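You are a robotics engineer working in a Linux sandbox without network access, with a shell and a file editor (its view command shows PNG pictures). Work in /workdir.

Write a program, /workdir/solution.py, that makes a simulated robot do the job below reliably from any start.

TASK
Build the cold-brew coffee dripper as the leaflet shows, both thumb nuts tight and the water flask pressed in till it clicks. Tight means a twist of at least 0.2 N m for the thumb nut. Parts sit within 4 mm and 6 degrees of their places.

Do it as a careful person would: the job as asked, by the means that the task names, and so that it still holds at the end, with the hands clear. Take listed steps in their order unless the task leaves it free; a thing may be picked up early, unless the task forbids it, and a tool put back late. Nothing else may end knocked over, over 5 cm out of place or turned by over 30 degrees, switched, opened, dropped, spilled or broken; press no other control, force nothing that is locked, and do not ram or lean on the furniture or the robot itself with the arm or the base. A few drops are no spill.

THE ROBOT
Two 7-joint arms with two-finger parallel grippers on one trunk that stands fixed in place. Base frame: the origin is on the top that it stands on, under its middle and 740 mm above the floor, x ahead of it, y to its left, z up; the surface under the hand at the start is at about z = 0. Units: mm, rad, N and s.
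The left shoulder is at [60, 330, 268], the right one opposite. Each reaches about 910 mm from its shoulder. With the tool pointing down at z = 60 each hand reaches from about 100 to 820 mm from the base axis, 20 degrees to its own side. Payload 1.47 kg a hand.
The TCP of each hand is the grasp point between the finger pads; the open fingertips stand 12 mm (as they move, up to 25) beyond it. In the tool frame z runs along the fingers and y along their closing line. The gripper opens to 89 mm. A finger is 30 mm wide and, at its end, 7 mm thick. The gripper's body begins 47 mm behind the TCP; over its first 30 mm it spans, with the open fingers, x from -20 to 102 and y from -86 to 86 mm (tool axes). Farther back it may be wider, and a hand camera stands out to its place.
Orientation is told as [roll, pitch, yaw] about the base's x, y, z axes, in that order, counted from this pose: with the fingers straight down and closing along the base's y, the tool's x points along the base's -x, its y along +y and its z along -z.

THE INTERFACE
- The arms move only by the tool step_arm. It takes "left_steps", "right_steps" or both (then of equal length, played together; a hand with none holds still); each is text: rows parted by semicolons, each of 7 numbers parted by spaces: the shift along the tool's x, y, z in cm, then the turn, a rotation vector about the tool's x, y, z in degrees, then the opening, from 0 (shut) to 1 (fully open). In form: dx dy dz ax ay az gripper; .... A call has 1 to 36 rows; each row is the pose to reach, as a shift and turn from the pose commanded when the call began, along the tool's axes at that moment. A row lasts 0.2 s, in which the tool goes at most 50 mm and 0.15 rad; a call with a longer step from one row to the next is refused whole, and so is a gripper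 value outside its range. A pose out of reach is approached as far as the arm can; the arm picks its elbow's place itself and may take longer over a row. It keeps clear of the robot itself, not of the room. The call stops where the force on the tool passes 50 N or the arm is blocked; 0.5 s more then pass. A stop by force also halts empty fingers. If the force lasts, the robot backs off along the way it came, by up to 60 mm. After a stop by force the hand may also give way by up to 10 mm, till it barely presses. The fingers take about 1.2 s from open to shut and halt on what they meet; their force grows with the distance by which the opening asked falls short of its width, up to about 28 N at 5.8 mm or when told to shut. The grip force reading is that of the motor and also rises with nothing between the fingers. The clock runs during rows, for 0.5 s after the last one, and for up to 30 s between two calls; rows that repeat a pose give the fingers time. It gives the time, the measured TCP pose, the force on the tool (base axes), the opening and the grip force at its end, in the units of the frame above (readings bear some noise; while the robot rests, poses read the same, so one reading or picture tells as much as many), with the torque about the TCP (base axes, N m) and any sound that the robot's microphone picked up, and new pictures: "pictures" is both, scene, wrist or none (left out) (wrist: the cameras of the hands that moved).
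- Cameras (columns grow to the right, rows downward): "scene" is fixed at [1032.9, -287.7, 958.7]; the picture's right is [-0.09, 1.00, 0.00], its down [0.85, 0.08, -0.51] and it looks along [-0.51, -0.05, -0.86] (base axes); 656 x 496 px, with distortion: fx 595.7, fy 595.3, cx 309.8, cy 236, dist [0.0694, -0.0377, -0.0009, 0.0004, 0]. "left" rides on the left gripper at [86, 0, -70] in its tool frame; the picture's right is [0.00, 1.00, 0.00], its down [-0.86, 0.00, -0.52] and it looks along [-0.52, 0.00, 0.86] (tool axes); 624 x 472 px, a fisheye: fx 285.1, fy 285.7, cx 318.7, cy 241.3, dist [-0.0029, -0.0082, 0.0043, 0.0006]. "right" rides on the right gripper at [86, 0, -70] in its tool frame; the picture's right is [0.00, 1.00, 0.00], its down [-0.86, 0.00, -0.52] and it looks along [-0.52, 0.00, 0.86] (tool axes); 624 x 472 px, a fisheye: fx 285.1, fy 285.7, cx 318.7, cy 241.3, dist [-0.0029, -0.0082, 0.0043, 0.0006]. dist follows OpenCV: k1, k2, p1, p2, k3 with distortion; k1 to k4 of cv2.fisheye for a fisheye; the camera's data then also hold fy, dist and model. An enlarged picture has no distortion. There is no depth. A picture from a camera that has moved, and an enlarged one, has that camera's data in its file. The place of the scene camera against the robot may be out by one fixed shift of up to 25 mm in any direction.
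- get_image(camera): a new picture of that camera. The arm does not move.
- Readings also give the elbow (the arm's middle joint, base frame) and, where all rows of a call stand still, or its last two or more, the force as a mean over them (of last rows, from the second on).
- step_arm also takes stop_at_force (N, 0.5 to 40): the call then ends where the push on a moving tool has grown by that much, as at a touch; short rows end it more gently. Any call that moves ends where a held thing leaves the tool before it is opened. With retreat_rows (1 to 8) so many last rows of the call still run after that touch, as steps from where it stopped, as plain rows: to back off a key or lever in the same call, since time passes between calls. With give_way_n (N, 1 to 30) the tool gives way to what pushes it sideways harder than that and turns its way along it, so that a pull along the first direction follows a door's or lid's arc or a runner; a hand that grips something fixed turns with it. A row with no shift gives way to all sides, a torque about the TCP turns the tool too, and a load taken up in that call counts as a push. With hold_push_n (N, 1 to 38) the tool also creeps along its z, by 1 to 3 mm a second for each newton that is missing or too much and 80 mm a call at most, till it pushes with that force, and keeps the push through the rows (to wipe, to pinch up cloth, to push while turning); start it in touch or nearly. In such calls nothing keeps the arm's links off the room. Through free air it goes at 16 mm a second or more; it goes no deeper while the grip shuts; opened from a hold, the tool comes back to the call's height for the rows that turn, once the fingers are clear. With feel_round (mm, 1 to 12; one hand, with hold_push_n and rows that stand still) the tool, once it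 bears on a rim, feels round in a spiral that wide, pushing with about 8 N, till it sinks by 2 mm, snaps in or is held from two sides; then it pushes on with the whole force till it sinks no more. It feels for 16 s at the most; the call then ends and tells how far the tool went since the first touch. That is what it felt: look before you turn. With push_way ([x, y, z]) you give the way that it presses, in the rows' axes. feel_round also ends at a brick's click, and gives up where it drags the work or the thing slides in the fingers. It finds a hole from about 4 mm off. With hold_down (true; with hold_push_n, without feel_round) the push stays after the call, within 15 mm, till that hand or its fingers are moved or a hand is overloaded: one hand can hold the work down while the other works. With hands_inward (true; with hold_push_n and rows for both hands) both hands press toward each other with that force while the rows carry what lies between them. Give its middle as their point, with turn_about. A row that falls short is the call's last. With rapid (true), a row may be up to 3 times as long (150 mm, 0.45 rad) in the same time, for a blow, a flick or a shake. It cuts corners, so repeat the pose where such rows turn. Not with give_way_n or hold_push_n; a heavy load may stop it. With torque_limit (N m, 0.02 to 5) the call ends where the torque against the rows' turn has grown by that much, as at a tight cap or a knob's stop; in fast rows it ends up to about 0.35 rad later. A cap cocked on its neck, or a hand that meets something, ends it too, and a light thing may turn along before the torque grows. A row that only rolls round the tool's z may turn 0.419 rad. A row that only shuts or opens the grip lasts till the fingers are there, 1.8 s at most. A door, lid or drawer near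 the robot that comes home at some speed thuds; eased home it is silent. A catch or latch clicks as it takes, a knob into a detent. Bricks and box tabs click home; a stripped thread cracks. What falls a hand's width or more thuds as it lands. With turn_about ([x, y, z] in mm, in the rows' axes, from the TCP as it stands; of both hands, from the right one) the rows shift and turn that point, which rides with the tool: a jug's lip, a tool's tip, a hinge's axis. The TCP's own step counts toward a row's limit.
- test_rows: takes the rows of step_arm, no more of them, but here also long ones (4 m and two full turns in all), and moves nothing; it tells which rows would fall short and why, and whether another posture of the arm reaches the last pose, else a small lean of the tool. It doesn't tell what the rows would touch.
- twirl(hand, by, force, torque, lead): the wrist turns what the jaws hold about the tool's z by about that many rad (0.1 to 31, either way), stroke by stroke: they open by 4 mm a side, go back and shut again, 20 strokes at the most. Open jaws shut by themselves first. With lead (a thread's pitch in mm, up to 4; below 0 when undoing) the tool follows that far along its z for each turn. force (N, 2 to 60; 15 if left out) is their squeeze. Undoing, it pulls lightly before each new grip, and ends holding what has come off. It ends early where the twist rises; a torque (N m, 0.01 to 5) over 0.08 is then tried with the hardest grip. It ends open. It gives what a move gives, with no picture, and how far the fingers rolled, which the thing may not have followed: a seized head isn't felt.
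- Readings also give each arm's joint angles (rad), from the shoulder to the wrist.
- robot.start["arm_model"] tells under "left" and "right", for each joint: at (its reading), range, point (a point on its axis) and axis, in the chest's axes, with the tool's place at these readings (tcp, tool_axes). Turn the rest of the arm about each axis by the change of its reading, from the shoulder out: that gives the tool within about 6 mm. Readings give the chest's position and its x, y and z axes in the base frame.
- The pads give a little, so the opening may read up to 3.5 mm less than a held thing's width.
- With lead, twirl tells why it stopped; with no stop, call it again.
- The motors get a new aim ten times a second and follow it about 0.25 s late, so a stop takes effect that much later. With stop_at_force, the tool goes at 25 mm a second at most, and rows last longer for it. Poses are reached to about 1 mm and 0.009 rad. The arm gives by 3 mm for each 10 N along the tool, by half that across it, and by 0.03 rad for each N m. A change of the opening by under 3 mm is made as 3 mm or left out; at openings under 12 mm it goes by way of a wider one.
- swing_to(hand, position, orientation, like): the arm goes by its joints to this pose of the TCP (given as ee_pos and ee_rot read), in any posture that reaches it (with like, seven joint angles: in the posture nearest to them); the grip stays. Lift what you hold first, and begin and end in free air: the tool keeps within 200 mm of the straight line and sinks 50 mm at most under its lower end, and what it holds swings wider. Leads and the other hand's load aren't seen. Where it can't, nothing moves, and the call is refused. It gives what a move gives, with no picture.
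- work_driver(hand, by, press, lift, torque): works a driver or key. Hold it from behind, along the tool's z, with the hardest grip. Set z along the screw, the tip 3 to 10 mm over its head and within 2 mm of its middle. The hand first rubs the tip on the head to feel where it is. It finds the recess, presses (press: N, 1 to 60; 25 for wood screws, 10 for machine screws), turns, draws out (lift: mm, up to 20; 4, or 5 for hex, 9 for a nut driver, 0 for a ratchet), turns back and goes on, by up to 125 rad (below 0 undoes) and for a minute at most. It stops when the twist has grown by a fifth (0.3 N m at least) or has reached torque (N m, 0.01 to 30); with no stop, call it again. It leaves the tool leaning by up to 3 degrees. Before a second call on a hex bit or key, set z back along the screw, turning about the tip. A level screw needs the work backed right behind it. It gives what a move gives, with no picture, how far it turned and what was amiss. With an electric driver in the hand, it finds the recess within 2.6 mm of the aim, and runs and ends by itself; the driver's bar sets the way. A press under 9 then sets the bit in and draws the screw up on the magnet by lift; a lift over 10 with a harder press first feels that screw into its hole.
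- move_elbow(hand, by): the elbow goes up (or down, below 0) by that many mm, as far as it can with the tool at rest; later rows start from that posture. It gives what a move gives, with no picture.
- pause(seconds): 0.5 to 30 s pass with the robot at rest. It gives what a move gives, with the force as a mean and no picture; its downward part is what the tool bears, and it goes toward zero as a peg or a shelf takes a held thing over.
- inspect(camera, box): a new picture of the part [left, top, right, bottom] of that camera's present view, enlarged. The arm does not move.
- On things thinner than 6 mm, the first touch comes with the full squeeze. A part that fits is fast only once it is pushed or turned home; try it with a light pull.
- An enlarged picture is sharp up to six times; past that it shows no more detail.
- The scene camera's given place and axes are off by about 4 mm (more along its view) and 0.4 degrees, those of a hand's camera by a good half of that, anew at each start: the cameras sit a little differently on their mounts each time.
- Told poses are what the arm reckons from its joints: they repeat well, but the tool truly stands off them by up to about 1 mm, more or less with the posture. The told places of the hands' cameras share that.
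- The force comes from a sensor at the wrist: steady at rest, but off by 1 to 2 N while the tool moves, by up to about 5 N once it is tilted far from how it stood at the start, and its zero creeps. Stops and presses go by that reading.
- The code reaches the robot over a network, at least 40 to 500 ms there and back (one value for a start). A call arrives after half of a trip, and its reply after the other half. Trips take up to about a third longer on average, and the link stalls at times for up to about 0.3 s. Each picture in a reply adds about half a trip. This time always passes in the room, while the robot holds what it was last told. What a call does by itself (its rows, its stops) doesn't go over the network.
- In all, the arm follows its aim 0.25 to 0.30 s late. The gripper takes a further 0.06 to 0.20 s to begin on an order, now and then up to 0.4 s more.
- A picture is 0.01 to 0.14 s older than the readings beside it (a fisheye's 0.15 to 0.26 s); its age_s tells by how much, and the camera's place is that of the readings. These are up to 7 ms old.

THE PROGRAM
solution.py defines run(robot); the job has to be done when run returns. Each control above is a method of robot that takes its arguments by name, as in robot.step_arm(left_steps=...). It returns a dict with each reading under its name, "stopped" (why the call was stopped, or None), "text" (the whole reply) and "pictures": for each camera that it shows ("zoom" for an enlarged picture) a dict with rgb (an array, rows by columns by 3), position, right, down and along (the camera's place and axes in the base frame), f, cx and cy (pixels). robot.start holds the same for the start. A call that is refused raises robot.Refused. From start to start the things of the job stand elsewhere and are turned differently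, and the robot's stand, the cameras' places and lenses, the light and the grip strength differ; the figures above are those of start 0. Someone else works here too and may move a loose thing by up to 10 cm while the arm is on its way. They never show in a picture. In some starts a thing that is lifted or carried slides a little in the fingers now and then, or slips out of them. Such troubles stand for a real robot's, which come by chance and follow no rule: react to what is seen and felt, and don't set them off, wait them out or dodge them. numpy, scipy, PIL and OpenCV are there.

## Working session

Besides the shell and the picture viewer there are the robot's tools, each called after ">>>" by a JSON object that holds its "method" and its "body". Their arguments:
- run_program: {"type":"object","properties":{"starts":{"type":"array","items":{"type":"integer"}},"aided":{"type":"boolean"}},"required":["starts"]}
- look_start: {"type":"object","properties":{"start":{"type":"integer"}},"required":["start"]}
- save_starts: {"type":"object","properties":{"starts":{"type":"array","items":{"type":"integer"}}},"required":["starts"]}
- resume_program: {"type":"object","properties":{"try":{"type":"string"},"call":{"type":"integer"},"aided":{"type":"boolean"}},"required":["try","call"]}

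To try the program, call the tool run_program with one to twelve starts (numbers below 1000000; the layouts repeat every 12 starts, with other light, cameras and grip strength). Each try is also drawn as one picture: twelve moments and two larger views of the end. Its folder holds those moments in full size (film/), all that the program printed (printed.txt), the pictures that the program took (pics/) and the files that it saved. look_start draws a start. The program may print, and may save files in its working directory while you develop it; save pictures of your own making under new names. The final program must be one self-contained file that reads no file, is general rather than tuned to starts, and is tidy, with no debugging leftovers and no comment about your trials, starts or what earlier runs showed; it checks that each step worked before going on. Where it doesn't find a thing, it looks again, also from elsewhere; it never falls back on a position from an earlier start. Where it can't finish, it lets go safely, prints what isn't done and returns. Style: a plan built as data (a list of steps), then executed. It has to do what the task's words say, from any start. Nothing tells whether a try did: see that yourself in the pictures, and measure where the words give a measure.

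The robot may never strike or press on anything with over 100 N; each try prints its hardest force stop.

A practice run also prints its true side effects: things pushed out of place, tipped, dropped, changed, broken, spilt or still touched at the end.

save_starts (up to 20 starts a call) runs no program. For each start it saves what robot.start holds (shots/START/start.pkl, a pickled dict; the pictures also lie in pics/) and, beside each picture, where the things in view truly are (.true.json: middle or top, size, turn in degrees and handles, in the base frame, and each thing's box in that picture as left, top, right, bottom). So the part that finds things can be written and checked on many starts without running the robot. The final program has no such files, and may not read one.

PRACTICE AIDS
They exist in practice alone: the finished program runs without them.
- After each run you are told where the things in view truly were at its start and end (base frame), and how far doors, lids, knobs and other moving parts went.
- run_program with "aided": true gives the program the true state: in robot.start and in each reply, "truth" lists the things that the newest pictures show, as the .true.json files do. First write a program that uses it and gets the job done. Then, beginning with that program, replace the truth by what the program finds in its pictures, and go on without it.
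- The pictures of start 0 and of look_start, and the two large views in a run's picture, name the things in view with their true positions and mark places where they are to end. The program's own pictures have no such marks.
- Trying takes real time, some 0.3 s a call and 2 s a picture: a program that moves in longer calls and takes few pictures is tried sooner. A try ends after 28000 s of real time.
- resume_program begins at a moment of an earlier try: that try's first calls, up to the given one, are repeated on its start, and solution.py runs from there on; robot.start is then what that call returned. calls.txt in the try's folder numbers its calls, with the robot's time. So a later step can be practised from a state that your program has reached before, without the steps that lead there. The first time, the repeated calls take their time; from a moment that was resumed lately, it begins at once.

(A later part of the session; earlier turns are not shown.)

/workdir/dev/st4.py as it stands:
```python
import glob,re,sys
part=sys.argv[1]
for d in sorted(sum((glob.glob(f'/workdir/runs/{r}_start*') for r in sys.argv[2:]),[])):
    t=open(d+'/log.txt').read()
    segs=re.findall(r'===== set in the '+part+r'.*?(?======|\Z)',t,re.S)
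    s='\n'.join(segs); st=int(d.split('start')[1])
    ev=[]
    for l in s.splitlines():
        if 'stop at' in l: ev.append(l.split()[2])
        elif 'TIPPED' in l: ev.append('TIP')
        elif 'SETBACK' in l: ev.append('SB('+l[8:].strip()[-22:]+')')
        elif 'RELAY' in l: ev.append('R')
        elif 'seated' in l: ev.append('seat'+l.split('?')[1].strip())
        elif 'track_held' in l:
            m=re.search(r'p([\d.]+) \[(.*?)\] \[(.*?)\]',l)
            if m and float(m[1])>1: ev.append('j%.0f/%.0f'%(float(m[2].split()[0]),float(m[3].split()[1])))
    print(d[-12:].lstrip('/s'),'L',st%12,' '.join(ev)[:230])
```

```bash
cd /workdir; cat lg; cp solution.py dev/solution_031.py; cd dev; python3 st4.py carafe 031 2>&1 | cut -c1-250 | head -30; cd ..; grep -n "SETBACK" -B14 -A6 runs/031_start113/log.txt | cut -c1-220 | head -150
```

```text
#!/bin/sh
# lg run [grep -v pattern]
f=$(ls -d /workdir/runs/$1*)/log.txt
sed -e "s/'right_steps': //; s/'left_steps': //; s/stop_at_force/saf/; s/stopped in row/row/; s/ (right hand): the force on the tool changed by as much as was asked/ TOUCH/" $f | grep -v "${2:-swing_to\|step_arm r {1}}" | cut -c1-${3:-260}
031_start107 L 11 0.26 seat[ 0.17 -0.21  0.12] 1.20 seat[-0.09 -0.7  -0.04] 0.07
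031_start108 L 0 -0.19 seat[ 0.62  0.07 -0.11] 2.51 seat[ 0.47  0.49 -0.08] 0.06
031_start109 L 1 0.04 seat[ 0.99  0.87 -0.45] 2.29 seat[ 0.44  0.32 -0.21] 0.05
031_start110 L 2 j2/-1 0.44 seat[0.17 0.14 0.74] 0.13 seat[-0.33 -0.33  0.15] 0.02
031_start111 L 3 -0.13 seat[-1.21 -1.78  0.76] 0.16 seat[-0.23  0.12  0.05] 0.21
031_start112 L 4 0.01 seat[ 1.03  1.85 -0.94] 5.22 seat[-0.08  0.94  0.17] 0.19
031_start113 L 5 R SB(afe isn't where it was) SB(right arm finds no way) SB(right arm finds no way) SB(right arm finds no way) R SB(right arm finds no way) R j5/-1 3.35 0.29 seat[-1.86 -3.68  1.19] 1.02 seat[ 0.89 -0.92  0.35] 0.09
031_start114 L 6 0.44 seat[-0.98 -1.62  0.87] 0.50 seat[ 0.04 -0.1  -0.05] 0.06
031_start115 L 7 j1/1 -0.14 seat[ 0.69  1.85 -0.33] 2.94 seat[ 0.06  1.05 -0.17] 0.13
031_start116 L 8 0.21 seat[ 0.18 -0.19  0.02] 1.94 seat[-0.58 -0.89 -0.06] 0.10
031_start117 L 9 0.11 seat[ 2.58  2.58 -0.5 ] 3.88 seat[ 1.18  1.06 -0.4 ] 0.14
031_start118 L 10 -0.16 seat[-1.54 -1.01  0.79] 0.48 seat[-0.47  0.48 -0.02] 0.01
213-   seated? [-2.13 -2.    0.11] 0.94
214-   [275] t577 step_arm r {'right_steps': 1} -> [456.3, -270.7, 154.5] F[0.1, 0.3, 0.4] g88.8  
215-   [276] t578 swing_to r {} -> [484.0, -260.2, 217.0] F[0.6, 0.9, 0.6] g88.8  
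216-   [277] t582 swing_to r {} -> [359.9, -389.5, 333.8] F[0.5, 0.2, 0.6] g88.8  
217-   [280] t588 swing_to r {} -> [358.7, -254.8, 333.8] F[0.1, 0.3, 0.3] g88.8  
218-  fit#43 examine post | 0.86 p3 [ 0.5  0.2 -0.1] [ 0.7 -0.7 -1.4]
219-   alikes [ 0.86 -9.26 -8.98 -6.57 -4.55 -1.79 -0.08  0.53  0.66  0.53 -0.13 -0.57 -0.7  -0.78 -0.77]
220-  fit#44 track_dripper plinth | 0.95 p1.2 [ 0.1 -0.4  0.2] [-0.  -0.   0.1]
221-   seated? [-0.35  0.25 -0.3 ] 0.08
222-===== set in the carafe
223-RELAY
224-   [283] t610 step_arm r {'right_steps': 1} -> [358.6, -254.8, 333.7] F[0.2, 0.1, 0.3] g73.9  
225-   [284] t612 swing_to r {} -> [215.1, -353.8, 98.2] F[0.5, 0.1, 0.3] g73.9  
226-  fit#45 track carafe | 0.14 p1.2 [-1.3  0.3  0.4] [-0.2  0.2 -0.1]
227:SETBACK the carafe isn't where it was 
228-===== set in the carafe
229-   [287] t617 step_arm r {'right_steps': 5, 'stop_at_force': 20} -> [215.6, -353.7, 149.0] F[0.3, 0.1, 0.1] g73.9  
230-   [288] t618 step_arm r {'right_steps': 1} -> [215.3, -353.8, 148.6] F[0.4, 0.1, 0.4] g88.8  
231-   [289] t622 swing_to r {} -> [228.2, -369.2, 166.4] F[0.0, 0.0, 0.2] g88.8  
232-   [292] t625 swing_to r {} -> [288.8, -377.7, 261.4] F[-0.1, 0.7, 0.5] g88.8  
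233-   [293] t631 swing_to r {} -> [257.9, -202.8, 322.7] F[0.3, 0.3, 0.2] g88.8  
--
250-POSTURE [ 0.03 -1.31  0.05  2.57 -0.44  1.41  0.8 ] [-0.82 -1.46  0.27  2.58  0.23  1.32  0.11]
251-REFUSED Refused: it found no way there; nothing moved [ 0.03 -1.31  0.05  2.57 -0.44  1.41  0.8 ] [-1.55 -1.52 -0.06  2.92  0.32  1.15  1.85]
252-REFUSED Refused: it found no way there; nothing moved [ 0.03 -1.31  0.05  2.57 -0.44  1.41  0.8 ] [-1.55 -1.52 -0.06  2.92  0.32  1.15  1.85]
253-REFUSED Refused: it found no way there; nothing moved [ 0.03 -1.31  0.05  2.57 -0.44  1.41  0.8 ] [-1.55 -1.52 -0.06  2.92  0.32  1.15  1.85]
254-NOWAY ([ 0.03, -1.31,  0.05,  2.57, -0.44,  1.41,  0.8 ]) ([-1.55, -0.82, -0.06,  2.92,  0.32,  1.43,  1.85])
255-   [316] t668 swing_to r {} -> [250.8, -348.4, 184.7] F[0.2, 0.4, 0.2] g88.8  
256-   [317] t669 swing_to r {} -> [216.9, -361.2, 155.1] F[0.2, 0.4, 0.1] g88.8  
257-   [320] t672 swing_to r {} -> [283.5, -335.3, 235.0] F[-0.1, 0.5, 0.0] g88.8  
258-   [321] t676 swing_to r {} -> [323.4, -445.9, 378.4] F[0.1, 0.5, 0.3] g88.8  
259-   [322] t678 swing_to r {} -> [264.7, -429.7, 194.5] F[0.0, 0.1, 0.3] g88.8  
260-  fit#48 examine carafe | 0.78 p3 [0.6 0.4 1.6] [ 1.2 -0.7 -2.2]
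261-   alikes [0.97 0.39 0.51]
262-   [325] t684 step_arm r {'right_steps': 1} -> [264.6, -429.9, 194.3] F[0.1, 0.3, 0.5] g73.9  
263-NOWAY ([ 0.06, -0.38, -0.39,  2.47, -0.18,  1.55,  1.15]) ([-0.43, -0.37, -1.19,  2.81,  0.09,  1.18, -2.52])
264:SETBACK the right arm finds no way 
265-===== set in the carafe
266-   [326] t695 step_arm r {'right_steps': 1} -> [264.6, -429.9, 194.3] F[0.3, 0.1, 0.5] g84.0  
267-NOWAY ([ 0.06, -0.38, -0.39,  2.47, -0.18,  1.55,  1.15]) ([ 0.06, -0.59, -1.54,  2.7 , -0.15,  1.27, -2.  ])
268:SETBACK the right arm finds no way 
269-===== set in the carafe
270-   [327] t711 step_arm r {'right_steps': 1} -> [264.6, -429.8, 194.3] F[0.2, 0.2, 0.5] g73.9  
271-NOWAY ([ 0.06, -0.38, -0.39,  2.47, -0.18,  1.55,  1.15]) ([-0.64, -0.3 , -0.96,  2.81,  0.18,  1.22,  0.55])
272:SETBACK the right arm finds no way 
273-===== set in the carafe
274-RELAY
275-   [328] t743 step_arm r {'right_steps': 1} -> [264.6, -429.8, 194.2] F[0.1, 0.4, 0.5] g84.0  
276-NOWAY ([ 0.06, -0.38, -0.39,  2.47, -0.18,  1.55,  1.15]) ([ 0.04, -0.8 , -1.52,  2.77, -0.29,  1.26, -1.79])
277:SETBACK the right arm finds no way 
278-===== set in the carafe
279-RELAY
280-   [329] t775 swing_to r {} -> [288.3, -453.4, 244.4] F[0.1, 0.3, 0.1] g84.0  
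281-   [330] t777 swing_to r {} -> [199.8, -425.6, 118.6] F[0.4, 0.6, 0.4] g84.0  
282-  fit#49 track carafe | 0.77 p1.2 [-0.4 -0.4  0.3] [ 0.4 -0.3 -0.3]
283-   [333] t781 step_arm r {'right_steps': 5, 'stop_at_force': 6} -> [188.0, -417.1, 77.1] F[0.2, 0.1, 0.7] g84.0  
```

```bash
cd /workdir && cat src/50_planning.py
```

```text
# ---------------------------------------------------------------- planning of motions

ROOMY = 20.0        # clearance (mm) at which a hand may swing
SNUG = 1.5          # least clearance of a hand on a straight way
PAD_SPOTS = [(0, 0), (6, 0), (-6, 0), (11.5, 0), (-11.5, 0), (0, 6), (0, 13), (0, 21)]     # aside, and from the tip
ROBOT = [Body(MAST, frame()), *(Body(STAND, frame(SHOULDER[side] * [1, 1, 0])) for side in SIDES)]
BERTHS = [Body(BERTH, stand.pose) for stand in ROBOT[1:]]


def hand_gaps(poses, gap, bodies, stride=1):
    """Clearance of the hand at each tool pose; a stride makes it rough and quick. A berth needs less margin."""
    model = hand(gap)
    points = carried(poses, model.points[::stride])
    return np.min(np.minimum(gaps(points, bodies) - model.radii[::stride], 4 * gaps(points, BERTHS)), -1)


def load_gaps(poses, kind, grip, bodies):
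    """Clearance of a held part at each tool pose."""
    return gaps(carried(np.asarray(poses) @ grip, kind.shape.skin(9)), bodies).min(-1)


def ball_gaps(middles, radii, others, other_radii):
    squares = (np.sum(middles ** 2, -1)[..., :, None] + np.sum(others ** 2, -1)[..., None, :]
               - 2 * middles @ others.swapaxes(-1, -2))
    return np.min(np.sqrt(np.abs(squares)) - radii[:, None] - other_radii, (-1, -2))


def whole_arm(side, joints):
    """Middles and radii of balls that fill an arm with its hand."""
    balls = np.concatenate([arm_balls(side, joints), carried(tool_pose(side, joints), HAND_BALLS)], -2)
    return balls, np.concatenate([BALL_RADII, HAND_BALL_RADII])


@dataclass
class Visit:
    """How a hand comes to a part at rest and leaves it: empty along its own axis, laden upwards."""
    side: str
    pose: np.ndarray            # the tool at the part
    grip: np.ndarray            # the part in the tool frame
    opening: float
    backs: np.ndarray           # the tool along the empty way
    lifts: np.ndarray           # the tool along the laden way
    back_joints: np.ndarray
    lift_joints: np.ndarray
    cost: float


@dataclass(eq=False)
class Seat:
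    """Where a part is to rest, and how far above that it enters what guides it."""
    pose: np.ndarray
    entry: float = 0.0
    cost: float = 0.0


def closes_freely(kind, tool):
    """Whether a hand, with the tool at a pose in a part's frame, meets that with the faces of its pads alone."""
    return (kind.shape.distance(to_world(tool, hand(kind.grip[2]).coarse)).min() > 7
            and kind.shape.distance(to_world(tool, hand(kind.grip[2] + 6).fine)).min() > 2.3)


@functools.cache
def grips(kind):
    """Ways to hold a part, as (cost, whether the tool is on its axis, the tool in its frame), the best first."""
    low, high, width = kind.grip
    heights, step = np.arange(low + 0.25, high, 0.5), (high - low) ** 1.3 / 22
    found = []
    for lean in np.radians(kind.leans):
        axes, options = spin(1, lean) @ POINTING_DOWN, []
        for (aside, depth), height in itertools.product(PAD_SPOTS, np.arange(low - 6, high + 6, step)):
            tool = frame(Z * height - axes @ [aside, 0, fingertip(width) - depth], axes)
            x, _, z = to_local(tool, heights[:, None] * Z).T - np.array([[0], [0], [fingertip(width)]])
            pressed = (np.abs(x) < PAD_HALF_WIDTH - 2.5) & (z < -0.5) & (z > 2 - PAD_LENGTH)
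            length, axial = pressed.sum() * 0.5, lean == aside == 0
            end_on = kind.clarity < 1 and angle_between(to_world(tool, HAND_CAMERA) - kind.shape.middle, Z) < 0.45
            if length >= 3 + (high - low) / 6 and (axial or kind.folds != 2):
                options.append((1.8 * max(0, 1 - length / min(27, high - low - 2)) + 0.04 * abs(x[pressed].mean())
                                + 0.03 * max(0, 5 + z[pressed].mean()) + 0.004 * (high - heights[pressed].mean())
                                - 0.003 * z[pressed].mean() + 0.5 * np.arcsin(np.sin(lean)) ** 2 + 0.6 * (lean > 0)
                                + 2 * end_on, axial, tool))
        kept = []
        for cost, axial, tool in sorted(options, key=lambda option: option[0]):
            if all(np.linalg.norm(tool - other) > 0.9 * step for _, _, other in kept) and closes_freely(kind, tool):
                kept.append((cost, axial, tool))
        found += kept
    return sorted(found, key=lambda grip: grip[0])


def turns_about_axis(kind, free):
    """Turns of a hand about a part's axis; free says whether the pads may take another spot of the part."""
    if kind.folds == 2 and free:
        angles = np.radians([side + skew for side in (0, 180) for skew in (0, -20, 20, -30, 30, -38, 38)])
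    else:
        angles = np.linspace(0, 2 * np.pi, kind.folds or 24, endpoint=False)
    return np.array([frame(axes=spin(2, angle)) for angle in angles])


class Planner:
    """Finds ways for the arms among the bodies of the room."""

    def __init__(self, bodies, arms):
        self.bodies, self.arms = bodies, arms
        self.random = np.random.default_rng(0)
        self.remembered = {}
        self.barred = []                        # (side, tool pose) that is not to be tried again
        self.shunned = [Body(FENCE, frame())]   # room in which something may stand

    def one(self, kind):
        return next(body for body in self.bodies if body.kind is kind)

    def things(self, *ignored):
        held = [arm.held for arm in self.arms.values()]
        return [body for body in self.bodies + ROBOT if body not in ignored and body not in held]

    def obstacles(self, *ignored):
        return self.things(*ignored) + self.shunned

    @contextlib.contextmanager
    def shunning(self, kind, pose):
        self.shunned.append(Body(kind, pose))
        try:
            yield
        finally:
            self.shunned.pop()

    @contextlib.contextmanager
    def venturing(self, side, pose):
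        """Bars a tool pose if what is tried for it fails."""
        self.barred.append((side, pose))
        yield
        self.barred[:] = [entry for entry in self.barred if entry[1] is not pose]

    def arm_gaps(self, side, joints, parked=True):
        """Clearance of an arm's links from the room, from the other arm (parked or as it is) and from itself."""
        balls, radii = whole_arm(side, joints)
        idle = self.arms[OTHER[side]]
        things = [body for body in self.obstacles() if body not in ROBOT]
        count = len(BALL_RADII)
        return np.min([
            np.min(gaps(balls[..., :count, :], things, 135) - BALL_RADII - BALL_BULGES, -1),
            np.min(gaps(balls[..., FOREARM_BALLS:count, :], ROBOT, 75) - BALL_RADII[FOREARM_BALLS:], -1) - 8,
            ball_gaps(balls, radii, *whole_arm(idle.side, idle.rest if parked else idle.joints)) - 45,
            ball_gaps(balls[..., WRIST_BALLS:, :], radii[WRIST_BALLS:],
                      balls[..., :FOREARM_BALLS, :], radii[:FOREARM_BALLS]) - 8,
            ball_gaps(balls[..., count:, :], radii[count:],
                      balls[..., FOREARM_BALLS:WRIST_BALLS, :], radii[FOREARM_BALLS:WRIST_BALLS])], 0)

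    def efforts(self, side, pose):
        """The postures that reach a pose, and what each costs."""
        options = postures(side, pose)
        costs = 0.4 * strain(side, options) + np.abs(options - self.arms[side].joints) @ JOINT_LEVERS / 3500
        return options[costs < 4.5], costs[costs < 4.5]

    def least_efforts(self, side, poses):
        """About the least that reaching each pose costs."""
        least = []
        for pose, key in zip(poses, np.round(poses * [9, 9, 9, 0.04]).astype(int)):
            key = side, key.tobytes(), self.arms[side].joints.tobytes()
            if key not in self.remembered:
                self.remembered[key] = self.efforts(side, pose)[1].min(initial=99) if pose[2, 2] < 0.3 else 99
            least.append(self.remembered[key])
        return np.array(least)

    def good_postures(self, side, pose, count=3):
        """A few unlike postures that reach a pose with the links clear, as (cost, joints)."""
        options, costs = self.efforts(side, pose)
        if not len(options) or any(side == other and np.all(np.array(apart(pose, barred)) < (25, 0.2))
                                   for other, barred in self.barred):
            return []
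        room = self.arm_gaps(side, options)
        costs = np.where(room > 0, costs + 0.02 * np.maximum(0, 25 - room), np.inf)
        chosen = []
        while len(chosen) < count and np.isfinite(costs.min()):
            best = np.argmin(costs)
            chosen.append((costs[best], options[best]))
            costs[np.abs(options - options[best]).max(1) < 0.5] = np.inf
        return chosen

    def visit(self, side, body, seat, tool, budget):
        """The visit of a hand, at tool in the part's frame, to a part in its seat; None if there is none in budget."""
        kind, pose, grip = body.kind, seat.pose @ tool, inverse(tool)
        width, others = kind.grip[2], self.obstacles(body)
        shut = hand_gaps(pose, width, others)
        if shut < SNUG:
            return None
        openings = np.minimum(width + np.array([26, 16, 9, 5]), FULL_GAP)
        room = np.array([hand_gaps(pose, opening, others) for opening in openings])
        costs = tightness(np.minimum(room, shut)) + [0, 0.1, 0.4, 1.2]
        opening, cost = openings[np.argmin(costs)], costs.min() + seat.cost
        options = self.good_postures(side, pose) if cost < budget else []
        if not options or cost + options[0][0] > budget:
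            return None

        backs = np.array([shifted(pose, -pose[:3, 2] * way) for way in np.arange(10, 181, 10)])
        room = hand_gaps(backs, opening, others)
        own = hand_gaps(backs, opening, [Body(kind, seat.pose)])
        backs = way_out(backs, np.minimum(room, own + 1), np.minimum(room, own), 5)
        if backs is None:
            return None
        for slant in (0, 1):
            rises = np.arange(10, seat.entry + 141, 10)
            lifts = np.array([shifted(pose, Z * rise - slant * max(0, rise - seat.entry - 20) * pose[:3, 2])
                              for rise in rises])
            room, load = hand_gaps(lifts, width, others), load_gaps(lifts, kind, grip, others)
            guided = rises < seat.entry + 8
            lifts = way_out(lifts, np.where(guided, room, np.minimum(room, load + 2)), np.minimum(room, load),
                            int(seat.entry + 45) // 10)
            if lifts is None:
                continue
            for effort, joints in options:
                ways = [follow(side, joints, [*way[2::3], way[-1]]) for way in (backs, lifts)]
                if cost + effort < budget and all(way is not None and self.arm_gaps(side, way).min() > 0
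                                                  and joint_room(way).min() > 0.12 for way in ways):
                    return Visit(side, pose, grip, opening, backs, lifts, ways[0][-1], ways[1][-1],
                                 cost + effort + 0.3 * slant)
        return None

    def prospects(self, side, body, seats, tools, budget):
        """The pairs of a seat and a pose of the tool on a part that may be within budget, as (least cost, pair)."""
        pairs = list(itertools.product(seats, tools))
        poses = (np.array([seat.pose for seat in seats])[:, None] @ tools).reshape(-1, 4, 4)
        least = self.least_efforts(side, poses) + np.repeat([seat.cost for seat in seats], len(tools))
        cheap = np.flatnonzero(least < budget)
        if len(cheap):
            least[cheap] += tightness(hand_gaps(poses[cheap], body.kind.grip[2], self.obstacles(body), 7))
        return [(least[k], pairs[k]) for k in np.argsort(least) if least[k] < budget]

    def best_visit(self, side, body, prospects, budget):
        best = None
        for least, (seat, tool) in prospects:
            visit = self.visit(side, body, seat, tool, budget) if least < budget else None
            if visit:
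                best, budget = visit, visit.cost - 0.15
        return best

    def placing(self, side, body, seats, grip, budget=9.0):
        """The best way to set a part down that is held with this grip."""
        tools = turns_about_axis(body.kind, False) @ inverse(grip)
        return self.best_visit(side, body, self.prospects(side, body, seats, tools, budget), budget)

    def transfers(self, body, seats, axial, entry, budget):
        """Better and better ways to take a part up, out of a guide as deep as entry, to set it in one of the seats."""
        for (cost, on_axis, tool), side in itertools.product(grips(body.kind), SIDES):
            tools, spent = turns_about_axis(body.kind, True) @ tool, cost + self.arms[side].reluctance
            for choice in tools[:, None] if body.kind.folds == 2 else [tools]:
                if (axial and not on_axis) or spent > budget - 0.4 or not closes_freely(body.kind, choice[0]):
                    continue
                picks = self.prospects(side, body, [Seat(body.pose, entry)], choice, budget - spent)
                places = picks and self.prospects(side, body, seats, turns_about_axis(body.kind, False) @ choice[0],
                                                  budget - spent - picks[0][0])
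                place = places and self.best_visit(side, body, places, budget - spent - picks[0][0])
                pick = place and self.best_visit(side, body, picks, budget - spent - place.cost)
                if pick:
                    budget = spent + pick.cost + place.cost - 0.2
                    yield pick

    def transfer(self, body, seats, axial=False, entry=0.0):
        self.remembered = {}
        return [None, *self.transfers(body, seats, axial, entry, 8)][-1] if seats else None

    def leads_on(self, body, seat, goals, axial):
        """Whether a part could be taken from a seat to one of the goals."""
        pose, body.pose = body.pose, seat.pose
        try:
            return any(self.transfers(body, goals, axial, 0, 7))
        finally:
            body.pose = pose

    def resting_places(self, body, attitude, lift):
        """Seats over free spots of the board, lift mm clear of it, for a part that has an attitude but for its yaw."""
        grid = itertools.product(range(-300, 301, 20), range(-110, 111, 20), [BOARD_TOP])
        spots = to_world(self.one(BOARD).pose, list(grid))
        standing = [other for other in self.obstacles(body) if other.kind not in (BOARD, TABLE)]
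        room = np.min([gaps(spots + Z * z, standing, 110) for z in (5, 60, 130)], 0)
        merits = room - np.abs(np.linalg.norm(spots - SHOULDER["right"] * [1, 1, 0], axis=1) - 450) / 8
        seats = []
        for _ in range(3):
            spot = spots[np.argmax(merits)]
            merits[np.linalg.norm(spots - spot, axis=1) < 120] = -np.inf
            for yaw in np.arange(0, 2 * np.pi, np.pi / 2 if attitude[2, 2] < 1 or body.kind.folds else 7):
                axes = spin(2, yaw) @ attitude
                lowest = ((body.shape.corners - body.shape.middle) @ axes[2]).min()
                seats.append(Seat(frame(spot - axes @ body.shape.middle + (lift - lowest) * Z, axes)))
        return seats

    def swing_gaps(self, arm, joints):
        """Clearance of an arm, its hand and its load in each posture."""
        poses, others = tool_pose(arm.side, joints), self.obstacles()
        room = hand_gaps(poses, arm.gap, others, 3) - 1
        if arm.held:
            room = np.minimum(room, load_gaps(poses, arm.held.kind, arm.grip, others))
        return np.minimum(room, self.arm_gaps(arm.side, joints, False) + ROOMY - 2)

    def retreat(self, arm, gap):
        """The tool poses along the roomiest straight way on which a hand gets room to swing, and to open to a gap."""
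        others, back, ways = self.obstacles(), -arm.pose[:3, 2], []
        for direction in (Z, unit(Z + back), back):
            poses = np.array([shifted(arm.pose, direction * way) for way in np.arange(0, 201, 10)])
            room = np.minimum(hand_gaps(poses, arm.gap, others), np.maximum(hand_gaps(poses, gap, others), 0))
            if arm.held:
                room = np.minimum(room, load_gaps(poses, arm.held.kind, arm.grip, others))
            room = np.minimum(room, ROOMY)
            while len(poses) > 1 and follow(arm.side, arm.joints, poses) is None:
                poses, room = poses[:-2], room[:-2]
            count = np.argmax(room) + 1
            ways.append((10 * room.max() + 5 * np.minimum(room[:count], 0).sum() + np.sum(room[:count] - ROOMY) / 20,
                         poses[1:count]))
        return max(ways, key=lambda way: way[0])[1]

    def overhang(self, arm, joints):
        """How far beyond the edge of the board a hand holds its load in each posture."""
        if not arm.held:
            return np.zeros(len(joints))
        middles = carried(tool_pose(arm.side, joints) @ arm.grip, arm.held.shape.middle[None])[:, 0]
        return np.max(np.abs(to_local(self.one(BOARD).pose, middles)[:, :2]) - BOARD.shape.box[1, :2], 1)

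    def can_swing(self, arm, start, end, margin, overhang):
        """Whether the way is clear by a margin, but for its very ends, when all joints turn evenly along it."""
        path = np.linspace(start, end, int(np.abs(end - start) @ JOINT_LEVERS / (margin + 5)) + 3)
        if self.overhang(arm, path).max() > overhang:
            return False
        room = self.swing_gaps(arm, path)
        eased = margin / 7 * np.arange(len(path)) - 3
        return np.all(room > np.minimum(np.minimum(room[0] + eased, room[-1] + eased[::-1]), margin))

    def waypoints(self, arm, goal):
        """Batches of postures through which a way to a goal may lead, the likeliest first."""
        for spread in (0, 0.05, 0.25, 0.25, 0.5, 0.5, 0.8, 0.8):
            shares = np.tile([0, 1, 0.5], 12 if spread else 3)[:, None] * np.ones(7)
            if spread:
                shares[::2] = self.random.integers(2, size=shares[::2].shape)
            raised = np.repeat(np.resize([0.18, 0.4, 0.7], len(shares) // 3), 3)[:, None] * RAISE
            yield arm.joints + shares * (goal - arm.joints) + raised + self.random.normal(0, spread, shares.shape)
            if not spread:
                yield np.reshape([*escapes(arm.side, arm.joints), *escapes(arm.side, goal)], (-1, 7))

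    def route(self, arm, goal, direct, margin, leeway=10.0):
        """Postures through which the arm can swing to the goal, or None; a load stays over the board if it can."""
        nodes = [arm.joints, goal]
        overhang = self.overhang(arm, nodes).max(initial=-25) + leeway
        blocked, free = set() if direct else {(0, 1)}, set()
        for extra in self.waypoints(arm, goal):
            extra = extra[(joint_room(extra).min(1) > 0.2) & (strain(arm.side, extra) < 9)]
            if len(extra):
                clear = (self.swing_gaps(arm, extra) > margin + 3) & (self.overhang(arm, extra) < overhang)
                nodes += list(extra[clear])
            lengths = np.abs(np.array(nodes)[:, None] - nodes) @ JOINT_LEVERS + 150
            for _ in range(40):
                for pair in blocked:
                    lengths[pair] = np.inf
                before = csgraph.dijkstra(lengths, indices=0, return_predecessors=True)[1]
                if before[1] < 0:
                    break
                path = [1]
                while path[0]:
                    path.insert(0, before[path[0]])
                for a, b in zip(path, path[1:]):
                    if (a, b) not in free and not self.can_swing(arm, nodes[a], nodes[b], margin, overhang):
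                        blocked.add((a, b))
                        break
                    free.add((a, b))
                else:
                    return [nodes[k] for k in path[1:]]
        arm.held and LOG.say("OVERHANG", leeway, arm.held.kind.name)  #DEV
        return self.route(arm, goal, direct, margin, np.inf) if arm.held and leeway < np.inf else None

    def vantage(self, arm, point, distance, rise, bearing, ignored=()):
        """The posture from which the hand's camera sees a point as nearly as it can from the wished direction."""
        options = []
        for farther, steeper, aside, roll in itertools.product((0, 50, 110), (0, 0.25, -0.25),
                                                               np.radians(range(-180, 180, 30)), (0, -0.8, 0.8)):
            toward = heading(bearing + aside, min(rise + steeper, 1.5))
            options.append((farther / 110 + 2.5 * angle_between(toward, heading(bearing, rise)) + 0.5 * abs(roll),
                            point + (distance + farther) * toward,
                            spin(2, bearing + aside + np.pi) @ spin(1, min(rise + steeper, 1.5) - np.pi / 2)
                            @ spin(2, roll) @ spin(1, GAZE) @ POINTING_DOWN))
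        best, budget = None, np.inf
        for cost, eye, axes in sorted(options, key=lambda option: option[0]):
            if cost > budget:
                break
            pose = frame(eye - axes @ arm.mount[:3, 3], axes)
            if (hand_gaps(pose, arm.gap, self.obstacles()) < ROOMY + 3
                    or gaps(np.linspace(eye, point, 40)[:-3], self.things(*ignored)).min() < 0):
                continue
            for effort, joints in self.good_postures(arm.side, pose, 1):
                if cost + effort < budget:
                    best, budget = joints, cost + effort
        return best


def escapes(side, joints):
    """Postures on straight ways up and back from a posture."""
    pose = tool_pose(side, joints)
    for direction in (Z, -pose[:3, 2], unit(Z - pose[:3, 2])):
        path = [joints]
        for way in range(50, 301, 50):
            path = follow(side, path[-1], [shifted(pose, way * direction)])
            if path is None:
                break
            yield path[-1]


def legs(arm, start, end, bend):
    """Postures on an even turn of the joints, so close that the tool goes nearly straight from each to the next.

    With a load, it also turns nearly evenly; bend is the share of the usual tolerance that is allowed.
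    """
    path = np.linspace(start, end, 9)
    poses = tool_pose(arm.side, path)
    distance, angle = np.max([apart(pose, blend(poses[0], poses[-1], k / 8)) for k, pose in enumerate(poses)], 0)
    sink = poses[[0, -1], 2, 3].min() - poses[:, 2, 3].min()
    if max(distance / 170, sink / 35, angle / 0.05 if arm.held else 0) < bend:
        return [end]
    return legs(arm, start, path[4], bend) + legs(arm, path[4], end, bend)


def tightness(room):
    return np.where(room < SNUG, np.inf, 0.02 * np.maximum(0, 15 - room) + 0.25 * np.maximum(0, 4.5 - room))


def way_out(poses, passing, ending, least):
    """The first poses of a straight way: at least so many, none too tight, and up to one that has room to swing."""
    blocked = np.flatnonzero(passing < SNUG)
    ending = np.minimum(ending, ROOMY)[:blocked[0] if len(blocked) else None]
    if len(ending) <= least or ending[least:].max() < 9:
        return None
    return poses[:least + np.argmax(ending[least:]) + 1]
```

```bash
cd /workdir && cat src/60_rig.py; for r in 108 114; do grep -n "NOWAY" -B8 -A6 runs/031_start$r/log.txt | cut -c1-220; done; grep -n "didn't take the twist" -B24 -A24 runs/031_start107/log.txt | cut -c1-330
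```

```text
# ---------------------------------------------------------------- the robot


class Setback(Exception):
    """Something did not go as planned."""


class NoWay(Setback):
    """An arm can't get to where it should."""


class Astray(Setback):
    """A thing isn't where it was thought to be."""

    def __init__(self, body, message):
        super().__init__(f"the {body.kind.name} {message}")
        self.body = body


class Arm:
    """The readings of one arm, and what its hand holds."""

    def __init__(self, side, start):
        self.side, self.reluctance = side, 0.9 * SIDES.index(side)
        self.held = self.grip = None        # a body, and its pose in the tool frame
        self.calibrated = False
        self.dead_ends = 0                  # how often in a row no way was found for it
        self.note(start)
        self.opening = self.gap
        options = postures(side, frame(PARKED[side], spin(2, np.pi / 2) @ POINTING_DOWN))
        self.rest = options[np.argmin(strain(side, options))]
        self.mount = inverse(self.pose) @ told_pose(start["pictures"][side])

    def note(self, reply):
        position, angles, self.joints, self.gap, self.force, self.torque = (
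            np.array(reply[f"{self.side}_{name}"], float)[()]
            for name in ("ee_pos", "ee_rot", "joint angles", "finger_gap", "contact_force", "torque"))
        self.pose = frame(position, Rotation.from_euler("xyz", angles).as_matrix() @ POINTING_DOWN)
        if self.held:
            self.held.pose = self.pose @ self.grip

    def hold(self, body, pose):
        self.held, self.grip, body.pose = body, inverse(self.pose) @ pose, pose

    def rows(self, poses):
        lines = []
        for pose in poses:
            change = inverse(self.pose) @ pose
            row = [*change[:3, 3] / 10, *np.degrees(turn_vector(change[:3, :3])), min(1, self.opening / FULL_GAP)]
            lines.append(" ".join(f"{value:.4f}" for value in row))
        return {f"{self.side}_steps": "; ".join(lines)}


class Rig:
    """The robot's controls and cameras."""

    def __init__(self, robot, bodies):
        self.robot, self.lenses = robot, robot.start["pictures"]
        self.arms = {side: Arm(side, robot.start) for side in SIDES}
        self.planner = Planner(bodies, self.arms)
        self.corrections = {camera: np.eye(4) for camera in self.lenses}
        self.greys = dict.fromkeys(self.lenses, USUAL_GREY)
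        self.settled, self.sounds = True, ""

    def call(self, control, **arguments):
        reply = getattr(self.robot, control)(**arguments)
        for arm in self.arms.values():
            arm.note(reply)
        self.settled = control == "pause"
        self.sounds += " ".join(line for line in reply["text"].splitlines() if line.startswith("heard"))
        LOG.call(control, arguments, reply)  #DEV
        for arm in self.arms.values():
            if arm.held and arm.gap < arm.held.kind.grip[2] - 5:
                body, arm.held = arm.held, None
                raise Astray(body, "slipped out of the fingers")
        return reply

    def settle(self):
        if not self.settled:
            self.call("pause", seconds=0.5)

    def step(self, arm, poses, **options):
        """Takes the tool through poses; gives the last reply."""
        for first in range(0, len(poses), 36):
            reply = self.call("step_arm", **arm.rows(poses[first:first + 36]), **options)
            if reply["stopped"]:
                break
        return reply

    def glide(self, arm, pose, pace=20.0, **options):
        """Moves the tool straight to a pose, by pace mm a row; raises a setback if it doesn't get there."""
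        for _ in range(2):
            stopped = self.step(arm, straight(arm.pose, pose, pace), **options)["stopped"]
            if apart(arm.pose, pose)[0] < 3:
                return
            if stopped:
                break
        raise Setback(f"the {arm.side} hand was held up")

    def open(self, arm, gap):
        arm.opening = gap
        self.step(arm, [arm.pose])

    def withdraw(self, arm, gap=None):
        """Takes a hand straight out from among things, and then sets its opening if a gap is given."""
        poses = self.planner.retreat(arm, gap or arm.gap)
        if len(poses):
            self.step(arm, poses, stop_at_force=20)
        if gap and abs(gap - arm.gap) > 2:
            self.open(arm, gap)

    def hop(self, arm, joints):
        """Swings an arm to a posture by the robot's own way; tells whether it got there."""
        pose = tool_pose(arm.side, joints)
        angles = Rotation.from_matrix(pose[:3, :3] @ POINTING_DOWN).as_euler("xyz")
        try:
            reply = self.call("swing_to", hand=arm.side, position=pose[:3, 3].tolist(), orientation=angles.tolist(),
                              like=joints.tolist())
        except self.robot.Refused:
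            LOG.say("REFUSED", traceback.format_exc().splitlines()[-1], arm.joints, joints)  #DEV
            return False
        if reply["stopped"]:
            raise Setback(f"the {arm.side} arm was stopped ({reply['stopped']})")
        np.abs(arm.joints - joints).max() > 0.3 and LOG.say("POSTURE", arm.joints, joints)  #DEV
        return np.abs(arm.joints - joints).max() < 0.6

    def swing(self, arm, goal):
        """Takes an arm to a posture, round what is in the way; the other arm is parked first."""
        if goal is not arm.rest:
            self.park(self.arms[OTHER[arm.side]])
        for bend, direct in ((1, True), (0.25, True), (0.5, False), (0.5, False)):
            route = self.planner.route(arm, goal, direct, max(7, ROOMY - 3 - 4 * arm.dead_ends))
            if not route:
                break
            if all(self.hop(arm, joints) for start, end in zip([arm.joints, *route], route)
                   for joints in legs(arm, start, end, bend)):
                arm.dead_ends = 0
                return
        arm.dead_ends += 1
        LOG.say("NOWAY", repr(arm.joints), repr(goal))  #DEV
        self.planner.barred.append((arm.side, tool_pose(arm.side, goal)))
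        raise NoWay(f"the {arm.side} arm finds no way")

    def park(self, arm):
        if apart(arm.pose, tool_pose(arm.side, arm.rest))[0] > 10:
            self.swing(arm, arm.rest)

    def view(self, camera, picture):
        blinds = [(body.shape, body.pose, 3.0) for body in ROBOT]
        for arm in self.arms.values():
            if arm.side == camera:
                blinds.append((hand(arm.gap).shape, arm.pose, 1.2))
            else:
                blinds.append((Shape(Balls(*whole_arm(arm.side, arm.joints))), np.eye(4), 15.0))
        pose = told_pose(picture)
        if camera in self.arms:
            pose[:3, 3] = to_world(self.arms[camera].pose, self.arms[camera].mount[:3, 3])
        v = View(picture, pose @ self.corrections[camera], blinds, self.greys[camera]); v.cam = camera; v.arms = {s: (a.pose, a.joints, a.gap) for s, a in self.arms.items()}; LOG.n += picture is not self.lenses[camera]; return v  #DEV
        return View(picture, pose @ self.corrections[camera], blinds, self.greys[camera])

    def picture(self, camera):
        self.settle()
        return self.view(camera, self.robot.get_image(camera=camera)["pictures"][camera])

    def prospect(self, camera):
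        """A view without a new picture, to tell where things would show in one."""
        lens = self.lenses[camera]
        view = self.view(camera, lens)
        if camera in self.arms:
            view.camera = self.arms[camera].pose @ self.arms[camera].mount @ self.corrections[camera]
        return view

    def close_up(self, camera, points):
        """A picture that is enlarged to show some points."""
        self.settle()
        view = self.prospect(camera)
        pixels = view.project(points)
        pixels = pixels[view.contains(pixels, 0)]
        if not len(pixels):
            return self.picture(camera)
        size = np.array(view.rgb.shape[1::-1])
        half = np.minimum(np.maximum(np.ptp(pixels, axis=0) / 2 + 6, 40), (size - 2) / 2)
        if half.max() > 215:
            return self.picture(camera)
        middle = np.clip((pixels.min(0) + pixels.max(0)) / 2, half, size - 1 - half)
        box = np.concatenate([middle - half, middle + half]).round().astype(int).tolist()
        return self.view(camera, self.robot.inspect(camera=camera, box=box)["pictures"]["zoom"])


512-  fit#145 track_dripper plinth | 0.91 p1.2 [ 0.3  0.3 -0.1] [-0.1  0.  -0. ]
513-   [521] t1426 step_arm r {'right_steps': 9, 'stop_at_force': 6} -> [352.6, -268.9, 368.7] F[0.3, 0.5, -0.6] g48.8  
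514-   [522] t1431 step_arm r {'right_steps': 22, 'stop_at_force': 22} -> [353.2, -268.4, 364.4] F[-2.5, 1.9, 4.4] g44.1 stopped in row 22 (right hand): the force on the tool changed by as much as was asked ['heard: snap
515-   [523] t1433 step_arm r {'right_steps': 6} -> [352.3, -268.8, 422.4] F[0.1, 0.2, -0.4] g49.1  
516-===== set in the lid
517-   [524] t1436 step_arm r {'right_steps': 1} -> [352.3, -269.2, 422.4] F[0.3, 0.2, -0.7] g46.0  
518-   [525] t1444 swing_to r {} -> [283.3, -276.6, 547.9] F[0.2, 0.5, -0.6] g46.0  
519-POSTURE [-0.4  -0.48  0.15  1.5  -2.77 -1.64  2.48] [ 0.42 -0.98 -0.08  1.99 -0.06  1.59 -0.2 ]
520:NOWAY ([-0.4 , -0.48,  0.15,  1.5 , -2.77, -1.64,  2.48]) ([ 2.17, -1.03, -0.79,  2.99, -0.73,  1.14, -0.57])
521-SETBACK the right arm finds no way 
522-===== set in the lid
523-   [526] t1450 swing_to r {} -> [76.9, -112.7, 112.1] F[0.1, 0.1, -0.3] g46.0  
524-  fit#146 track lid | 0.88 p1.2 [-0.2  0.1 -0.3] [ 0.1 -0.2 -0. ]
525-   [529] t1454 step_arm r {'right_steps': 3, 'stop_at_force': 6} -> [77.0, -112.8, 86.9] F[0.0, 0.2, -0.3] g46.0  
526-  fit#147 track lid | 0.90 p1.2 [-0.3  0.  -0.1] [0. 0. 0.]
509-   [519] t1268 swing_to r {} -> [215.1, -292.6, 170.5] F[0.0, 0.7, -0.1] g88.7  
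510-   [522] t1276 swing_to r {} -> [214.8, -292.4, 270.1] F[-0.2, 0.9, 0.1] g88.7  
511-   [523] t1281 swing_to r {} -> [158.4, -194.2, 330.2] F[0.9, 1.1, 0.4] g88.7  
512-   [524] t1282 swing_to r {} -> [158.8, -194.6, 180.7] F[0.8, 0.9, 0.6] g88.7  
513-  fit#135 examine flask | 0.34 p3 [ 0.2 -0.7 -4.9] [ 2.7 -1.8  2.7]
514-   alikes [0.17 0.28 0.26]
515-  fit#136 examine flask | 0.85 p3 [ 0.  -0.  -0.1] [-0.  0.  0.]
516-   [527] t1288 step_arm r {'right_steps': 1} -> [158.8, -194.6, 180.8] F[0.8, 0.9, 0.6] g83.7  
517:NOWAY ([ 1.32, -0.96, -0.04,  2.88, -0.26,  1.45, -2.27]) ([ 0.47,  0.08, -0.92,  2.71, -2.72, -0.93,  1.31])
518-SETBACK the right arm finds no way 
519-===== set in the flask
520-RELAY
521-   [528] t1308 swing_to r {} -> [170.5, -217.7, 92.4] F[1.2, 1.5, 0.4] g83.7  
522-  fit#137 track flask | 0.74 p1.2 [-0.4  0.   0.4] [-0.1  0.1  0.1]
523-   [531] t1311 step_arm r {'right_steps': 3, 'stop_at_force': 6} -> [166.2, -231.4, 72.3] F[1.1, 1.4, 0.5] g83.7  
448-   miss [ 0.62 -0.43 -9.38] h 28.38 turn 0.11
449-   [488] t1129 step_arm r {'right_steps': 2, 'stop_at_force': 5} -> [404.7, -322.4, 302.7] F[0.4, -0.3, -0.8] g27.2  
450-  fit#118 track_held thumb nut | 0.90 p0.3 [ 0.4  0.  -0.4] [ 0.  -0.1  0. ]
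451-  fit#119 track_dripper plinth | 0.92 p0.2 [-0.2 -0.3 -0.1] [-0.  0.  0.]
452-   miss [ 0.54  0.43 -1.23] h 18.23 turn 0.19
453-   [491] t1132 step_arm r {'right_steps': 1, 'stop_at_force': 5} -> [404.8, -322.2, 301.7] F[0.5, -0.3, -0.7] g27.2  
454-   [492] t1135 step_arm r {'right_steps': 21, 'stop_at_force': 5} -> [406.0, -322.4, 293.9] F[0.6, -0.1, 0.6] g27.2 stopped in row 10 (right hand): the force on the tool changed by as much as was asked 
455-   stop at 9.13 [ 0.6 -0.1  0.6]
456-===== tighten the second nut
457-   [493] t1200 twirl r {'by': 31, 'force': 15, 'torque': 0.3, 'lead': 1.25} -> [407.2, -320.0, 292.2] F[0.7, 0.1, -0.2] g41.1  ['fingers rolled: 19.199', 'strokes: 7']
458-   [494] t1264 twirl r {'by': 31, 'force': 15, 'torque': 0.3, 'lead': 1.25} -> [407.4, -318.5, 291.1] F[1.2, 0.0, 2.5] g41.5  ['fingers rolled: 12.566', 'strokes: 5']
459-   [495] t1266 twirl r {'by': 31, 'force': 15, 'torque': 0.3, 'lead': 1.25} -> [407.0, -318.3, 293.2] F[0.5, -0.5, 0.6] g0.0 the jaws are shut, and hold nothing ['fingers rolled: 0.0', 'strokes: 0']
460-   [496] t1268 step_arm r {'right_steps': 1} -> [407.1, -318.4, 293.3] F[0.3, -0.3, 0.1] g52.4  
461-   [497] t1271 step_arm r {'right_steps': 6, 'stop_at_force': 8} -> [407.6, -318.3, 353.3] F[0.2, -0.4, -0.2] g52.4  
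462-  fit#120 track_dripper plinth | 0.92 p1.2 [-0.2  0.7 -0.6] [ 0.  -0.   0.1]
463-  fit#121 track thumb nut | 0.89 p1.2 [-2.1  2.   1.7] [-0.3 -0.2  0. ]
464-   seated? [-1.89  1.2   2.29] 0.38
465-   [500] t1275 step_arm r {'right_steps': 1} -> [407.6, -318.3, 353.0] F[0.3, -0.3, -0.4] g88.4  
466-   [501] t1278 swing_to r {} -> [394.6, -336.5, 373.6] F[-0.3, -0.5, 0.4] g88.4  
467-   [504] t1285 swing_to r {} -> [393.7, -305.3, 374.2] F[0.4, -0.1, -0.3] g88.4  
468-  fit#122 examine thumb nut | 0.90 p3 [-0.1 -1.3 -0.1] [ 0.1 -0.2  0. ]
469-   alikes [0.9 0.7 0.7]
470-  fit#123 track_dripper plinth | 0.95 p1.2 [-0.2 -0.5  0.1] [-0.1  0.   0.1]
471-   seated? [-0.99 -0.56  2.08] 0.47
472:SETBACK the second nut didn't take the twist 
473-===== tighten the second nut
474-   [507] t1289 step_arm r {'right_steps': 1} -> [393.7, -305.4, 374.2] F[0.5, -0.1, -0.1] g52.4  
475-   [508] t1291 swing_to r {} -> [405.6, -320.6, 342.5] F[0.1, -0.3, -0.3] g52.4  
476-  fit#124 track_dripper plinth | 0.92 p1.2 [-0.7  0.6  2.9] [-0.1 -0.2 -0.1]
477-   [511] t1294 step_arm r {'right_steps': 3, 'stop_at_force': 6} -> [404.6, -320.9, 320.7] F[0.7, -0.2, 0.3] g52.4  
478-  fit#125 track_dripper plinth | 0.88 p1.2 [-0.2  0.1 -0.2] [ 0.1 -0.1  0. ]
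479-   [514] t1299 step_arm r {'right_steps': 9, 'stop_at_force': 6} -> [403.8, -320.7, 284.5] F[0.4, -0.7, 0.1] g52.4  
480-   [515] t1327 twirl r {'by': 31, 'force': 15, 'torque': 0.3, 'lead': 1.25} -> [404.1, -321.8, 283.5] F[0.3, 0.1, 0.3] g41.1 the twist at the wrist rose to the torque asked for ['fingers rolled: 6.458', 'strokes: 4']
481-   [516] t1328 step_arm r {'right_steps': 1} -> [404.1, -321.8, 283.4] F[0.4, -0.1, 0.0] g53.0  
482-   [517] t1332 step_arm r {'right_steps': 6, 'stop_at_force': 8} -> [403.4, -321.3, 343.5] F[0.0, -0.3, 0.0] g53.0  
483-  fit#126 track_dripper plinth | 0.92 p1.2 [ 1.  -0.8 -2. ] [ 0.1  0.2 -0.1]
484-  fit#127 track thumb nut | 0.92 p1.2 [ 2.3 -1.9 -0.7] [ 0.   0.2 -0. ]
485-   seated? [ 0.68 -1.04  1.22] 0.20
486-===== make sure that the first nut is still tight
487-   [520] t1335 swing_to r {} -> [300.1, -215.8, 342.4] F[0.5, -0.4, 0.1] g53.0  
488-  fit#128 track_dripper plinth | 0.93 p1.2 [ 1.  -0.3  1.3] [-0.1  0.2 -0. ]
489-   [523] t1339 step_arm r {'right_steps': 3, 'stop_at_force': 6} -> [301.5, -216.3, 319.0] F[0.2, -0.4, 0.2] g53.0  
490-  fit#129 track_dripper plinth | 0.91 p1.2 [ 0.1  0.1 -0.1] [-0.   0.1  0. ]
491-   [526] t1343 step_arm r {'right_steps': 9, 'stop_at_force': 6} -> [301.0, -216.7, 283.8] F[0.1, -0.3, 0.1] g53.0  
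492-   [527] t1357 twirl r {'by': 31, 'force': 15, 'torque': 0.3, 'lead': 1.25} -> [301.3, -216.3, 283.7] F[0.5, -0.2, 0.0] g41.1 the twist at the wrist rose to the torque asked for ['fingers rolled: 0.262', 'strokes: 2']
493-   [528] t1358 step_arm r {'right_steps': 1} -> [301.3, -216.3, 283.7] F[0.3, -0.4, 0.0] g53.0  
494-   [529] t1362 step_arm r {'right_steps': 6, 'stop_at_force': 8} -> [300.4, -216.5, 344.2] F[0.5, 0.0, 0.0] g53.0  
495-  fit#130 track_dripper plinth | 0.93 p1.2 [-0.5  0.2 -1. ] [ 0.1 -0.1 -0. ]
496-  fit#131 track thumb nut | 0.91 p1.2 [0.3 0.5 0.1] [ 0.2  0.2 -0. ]
```

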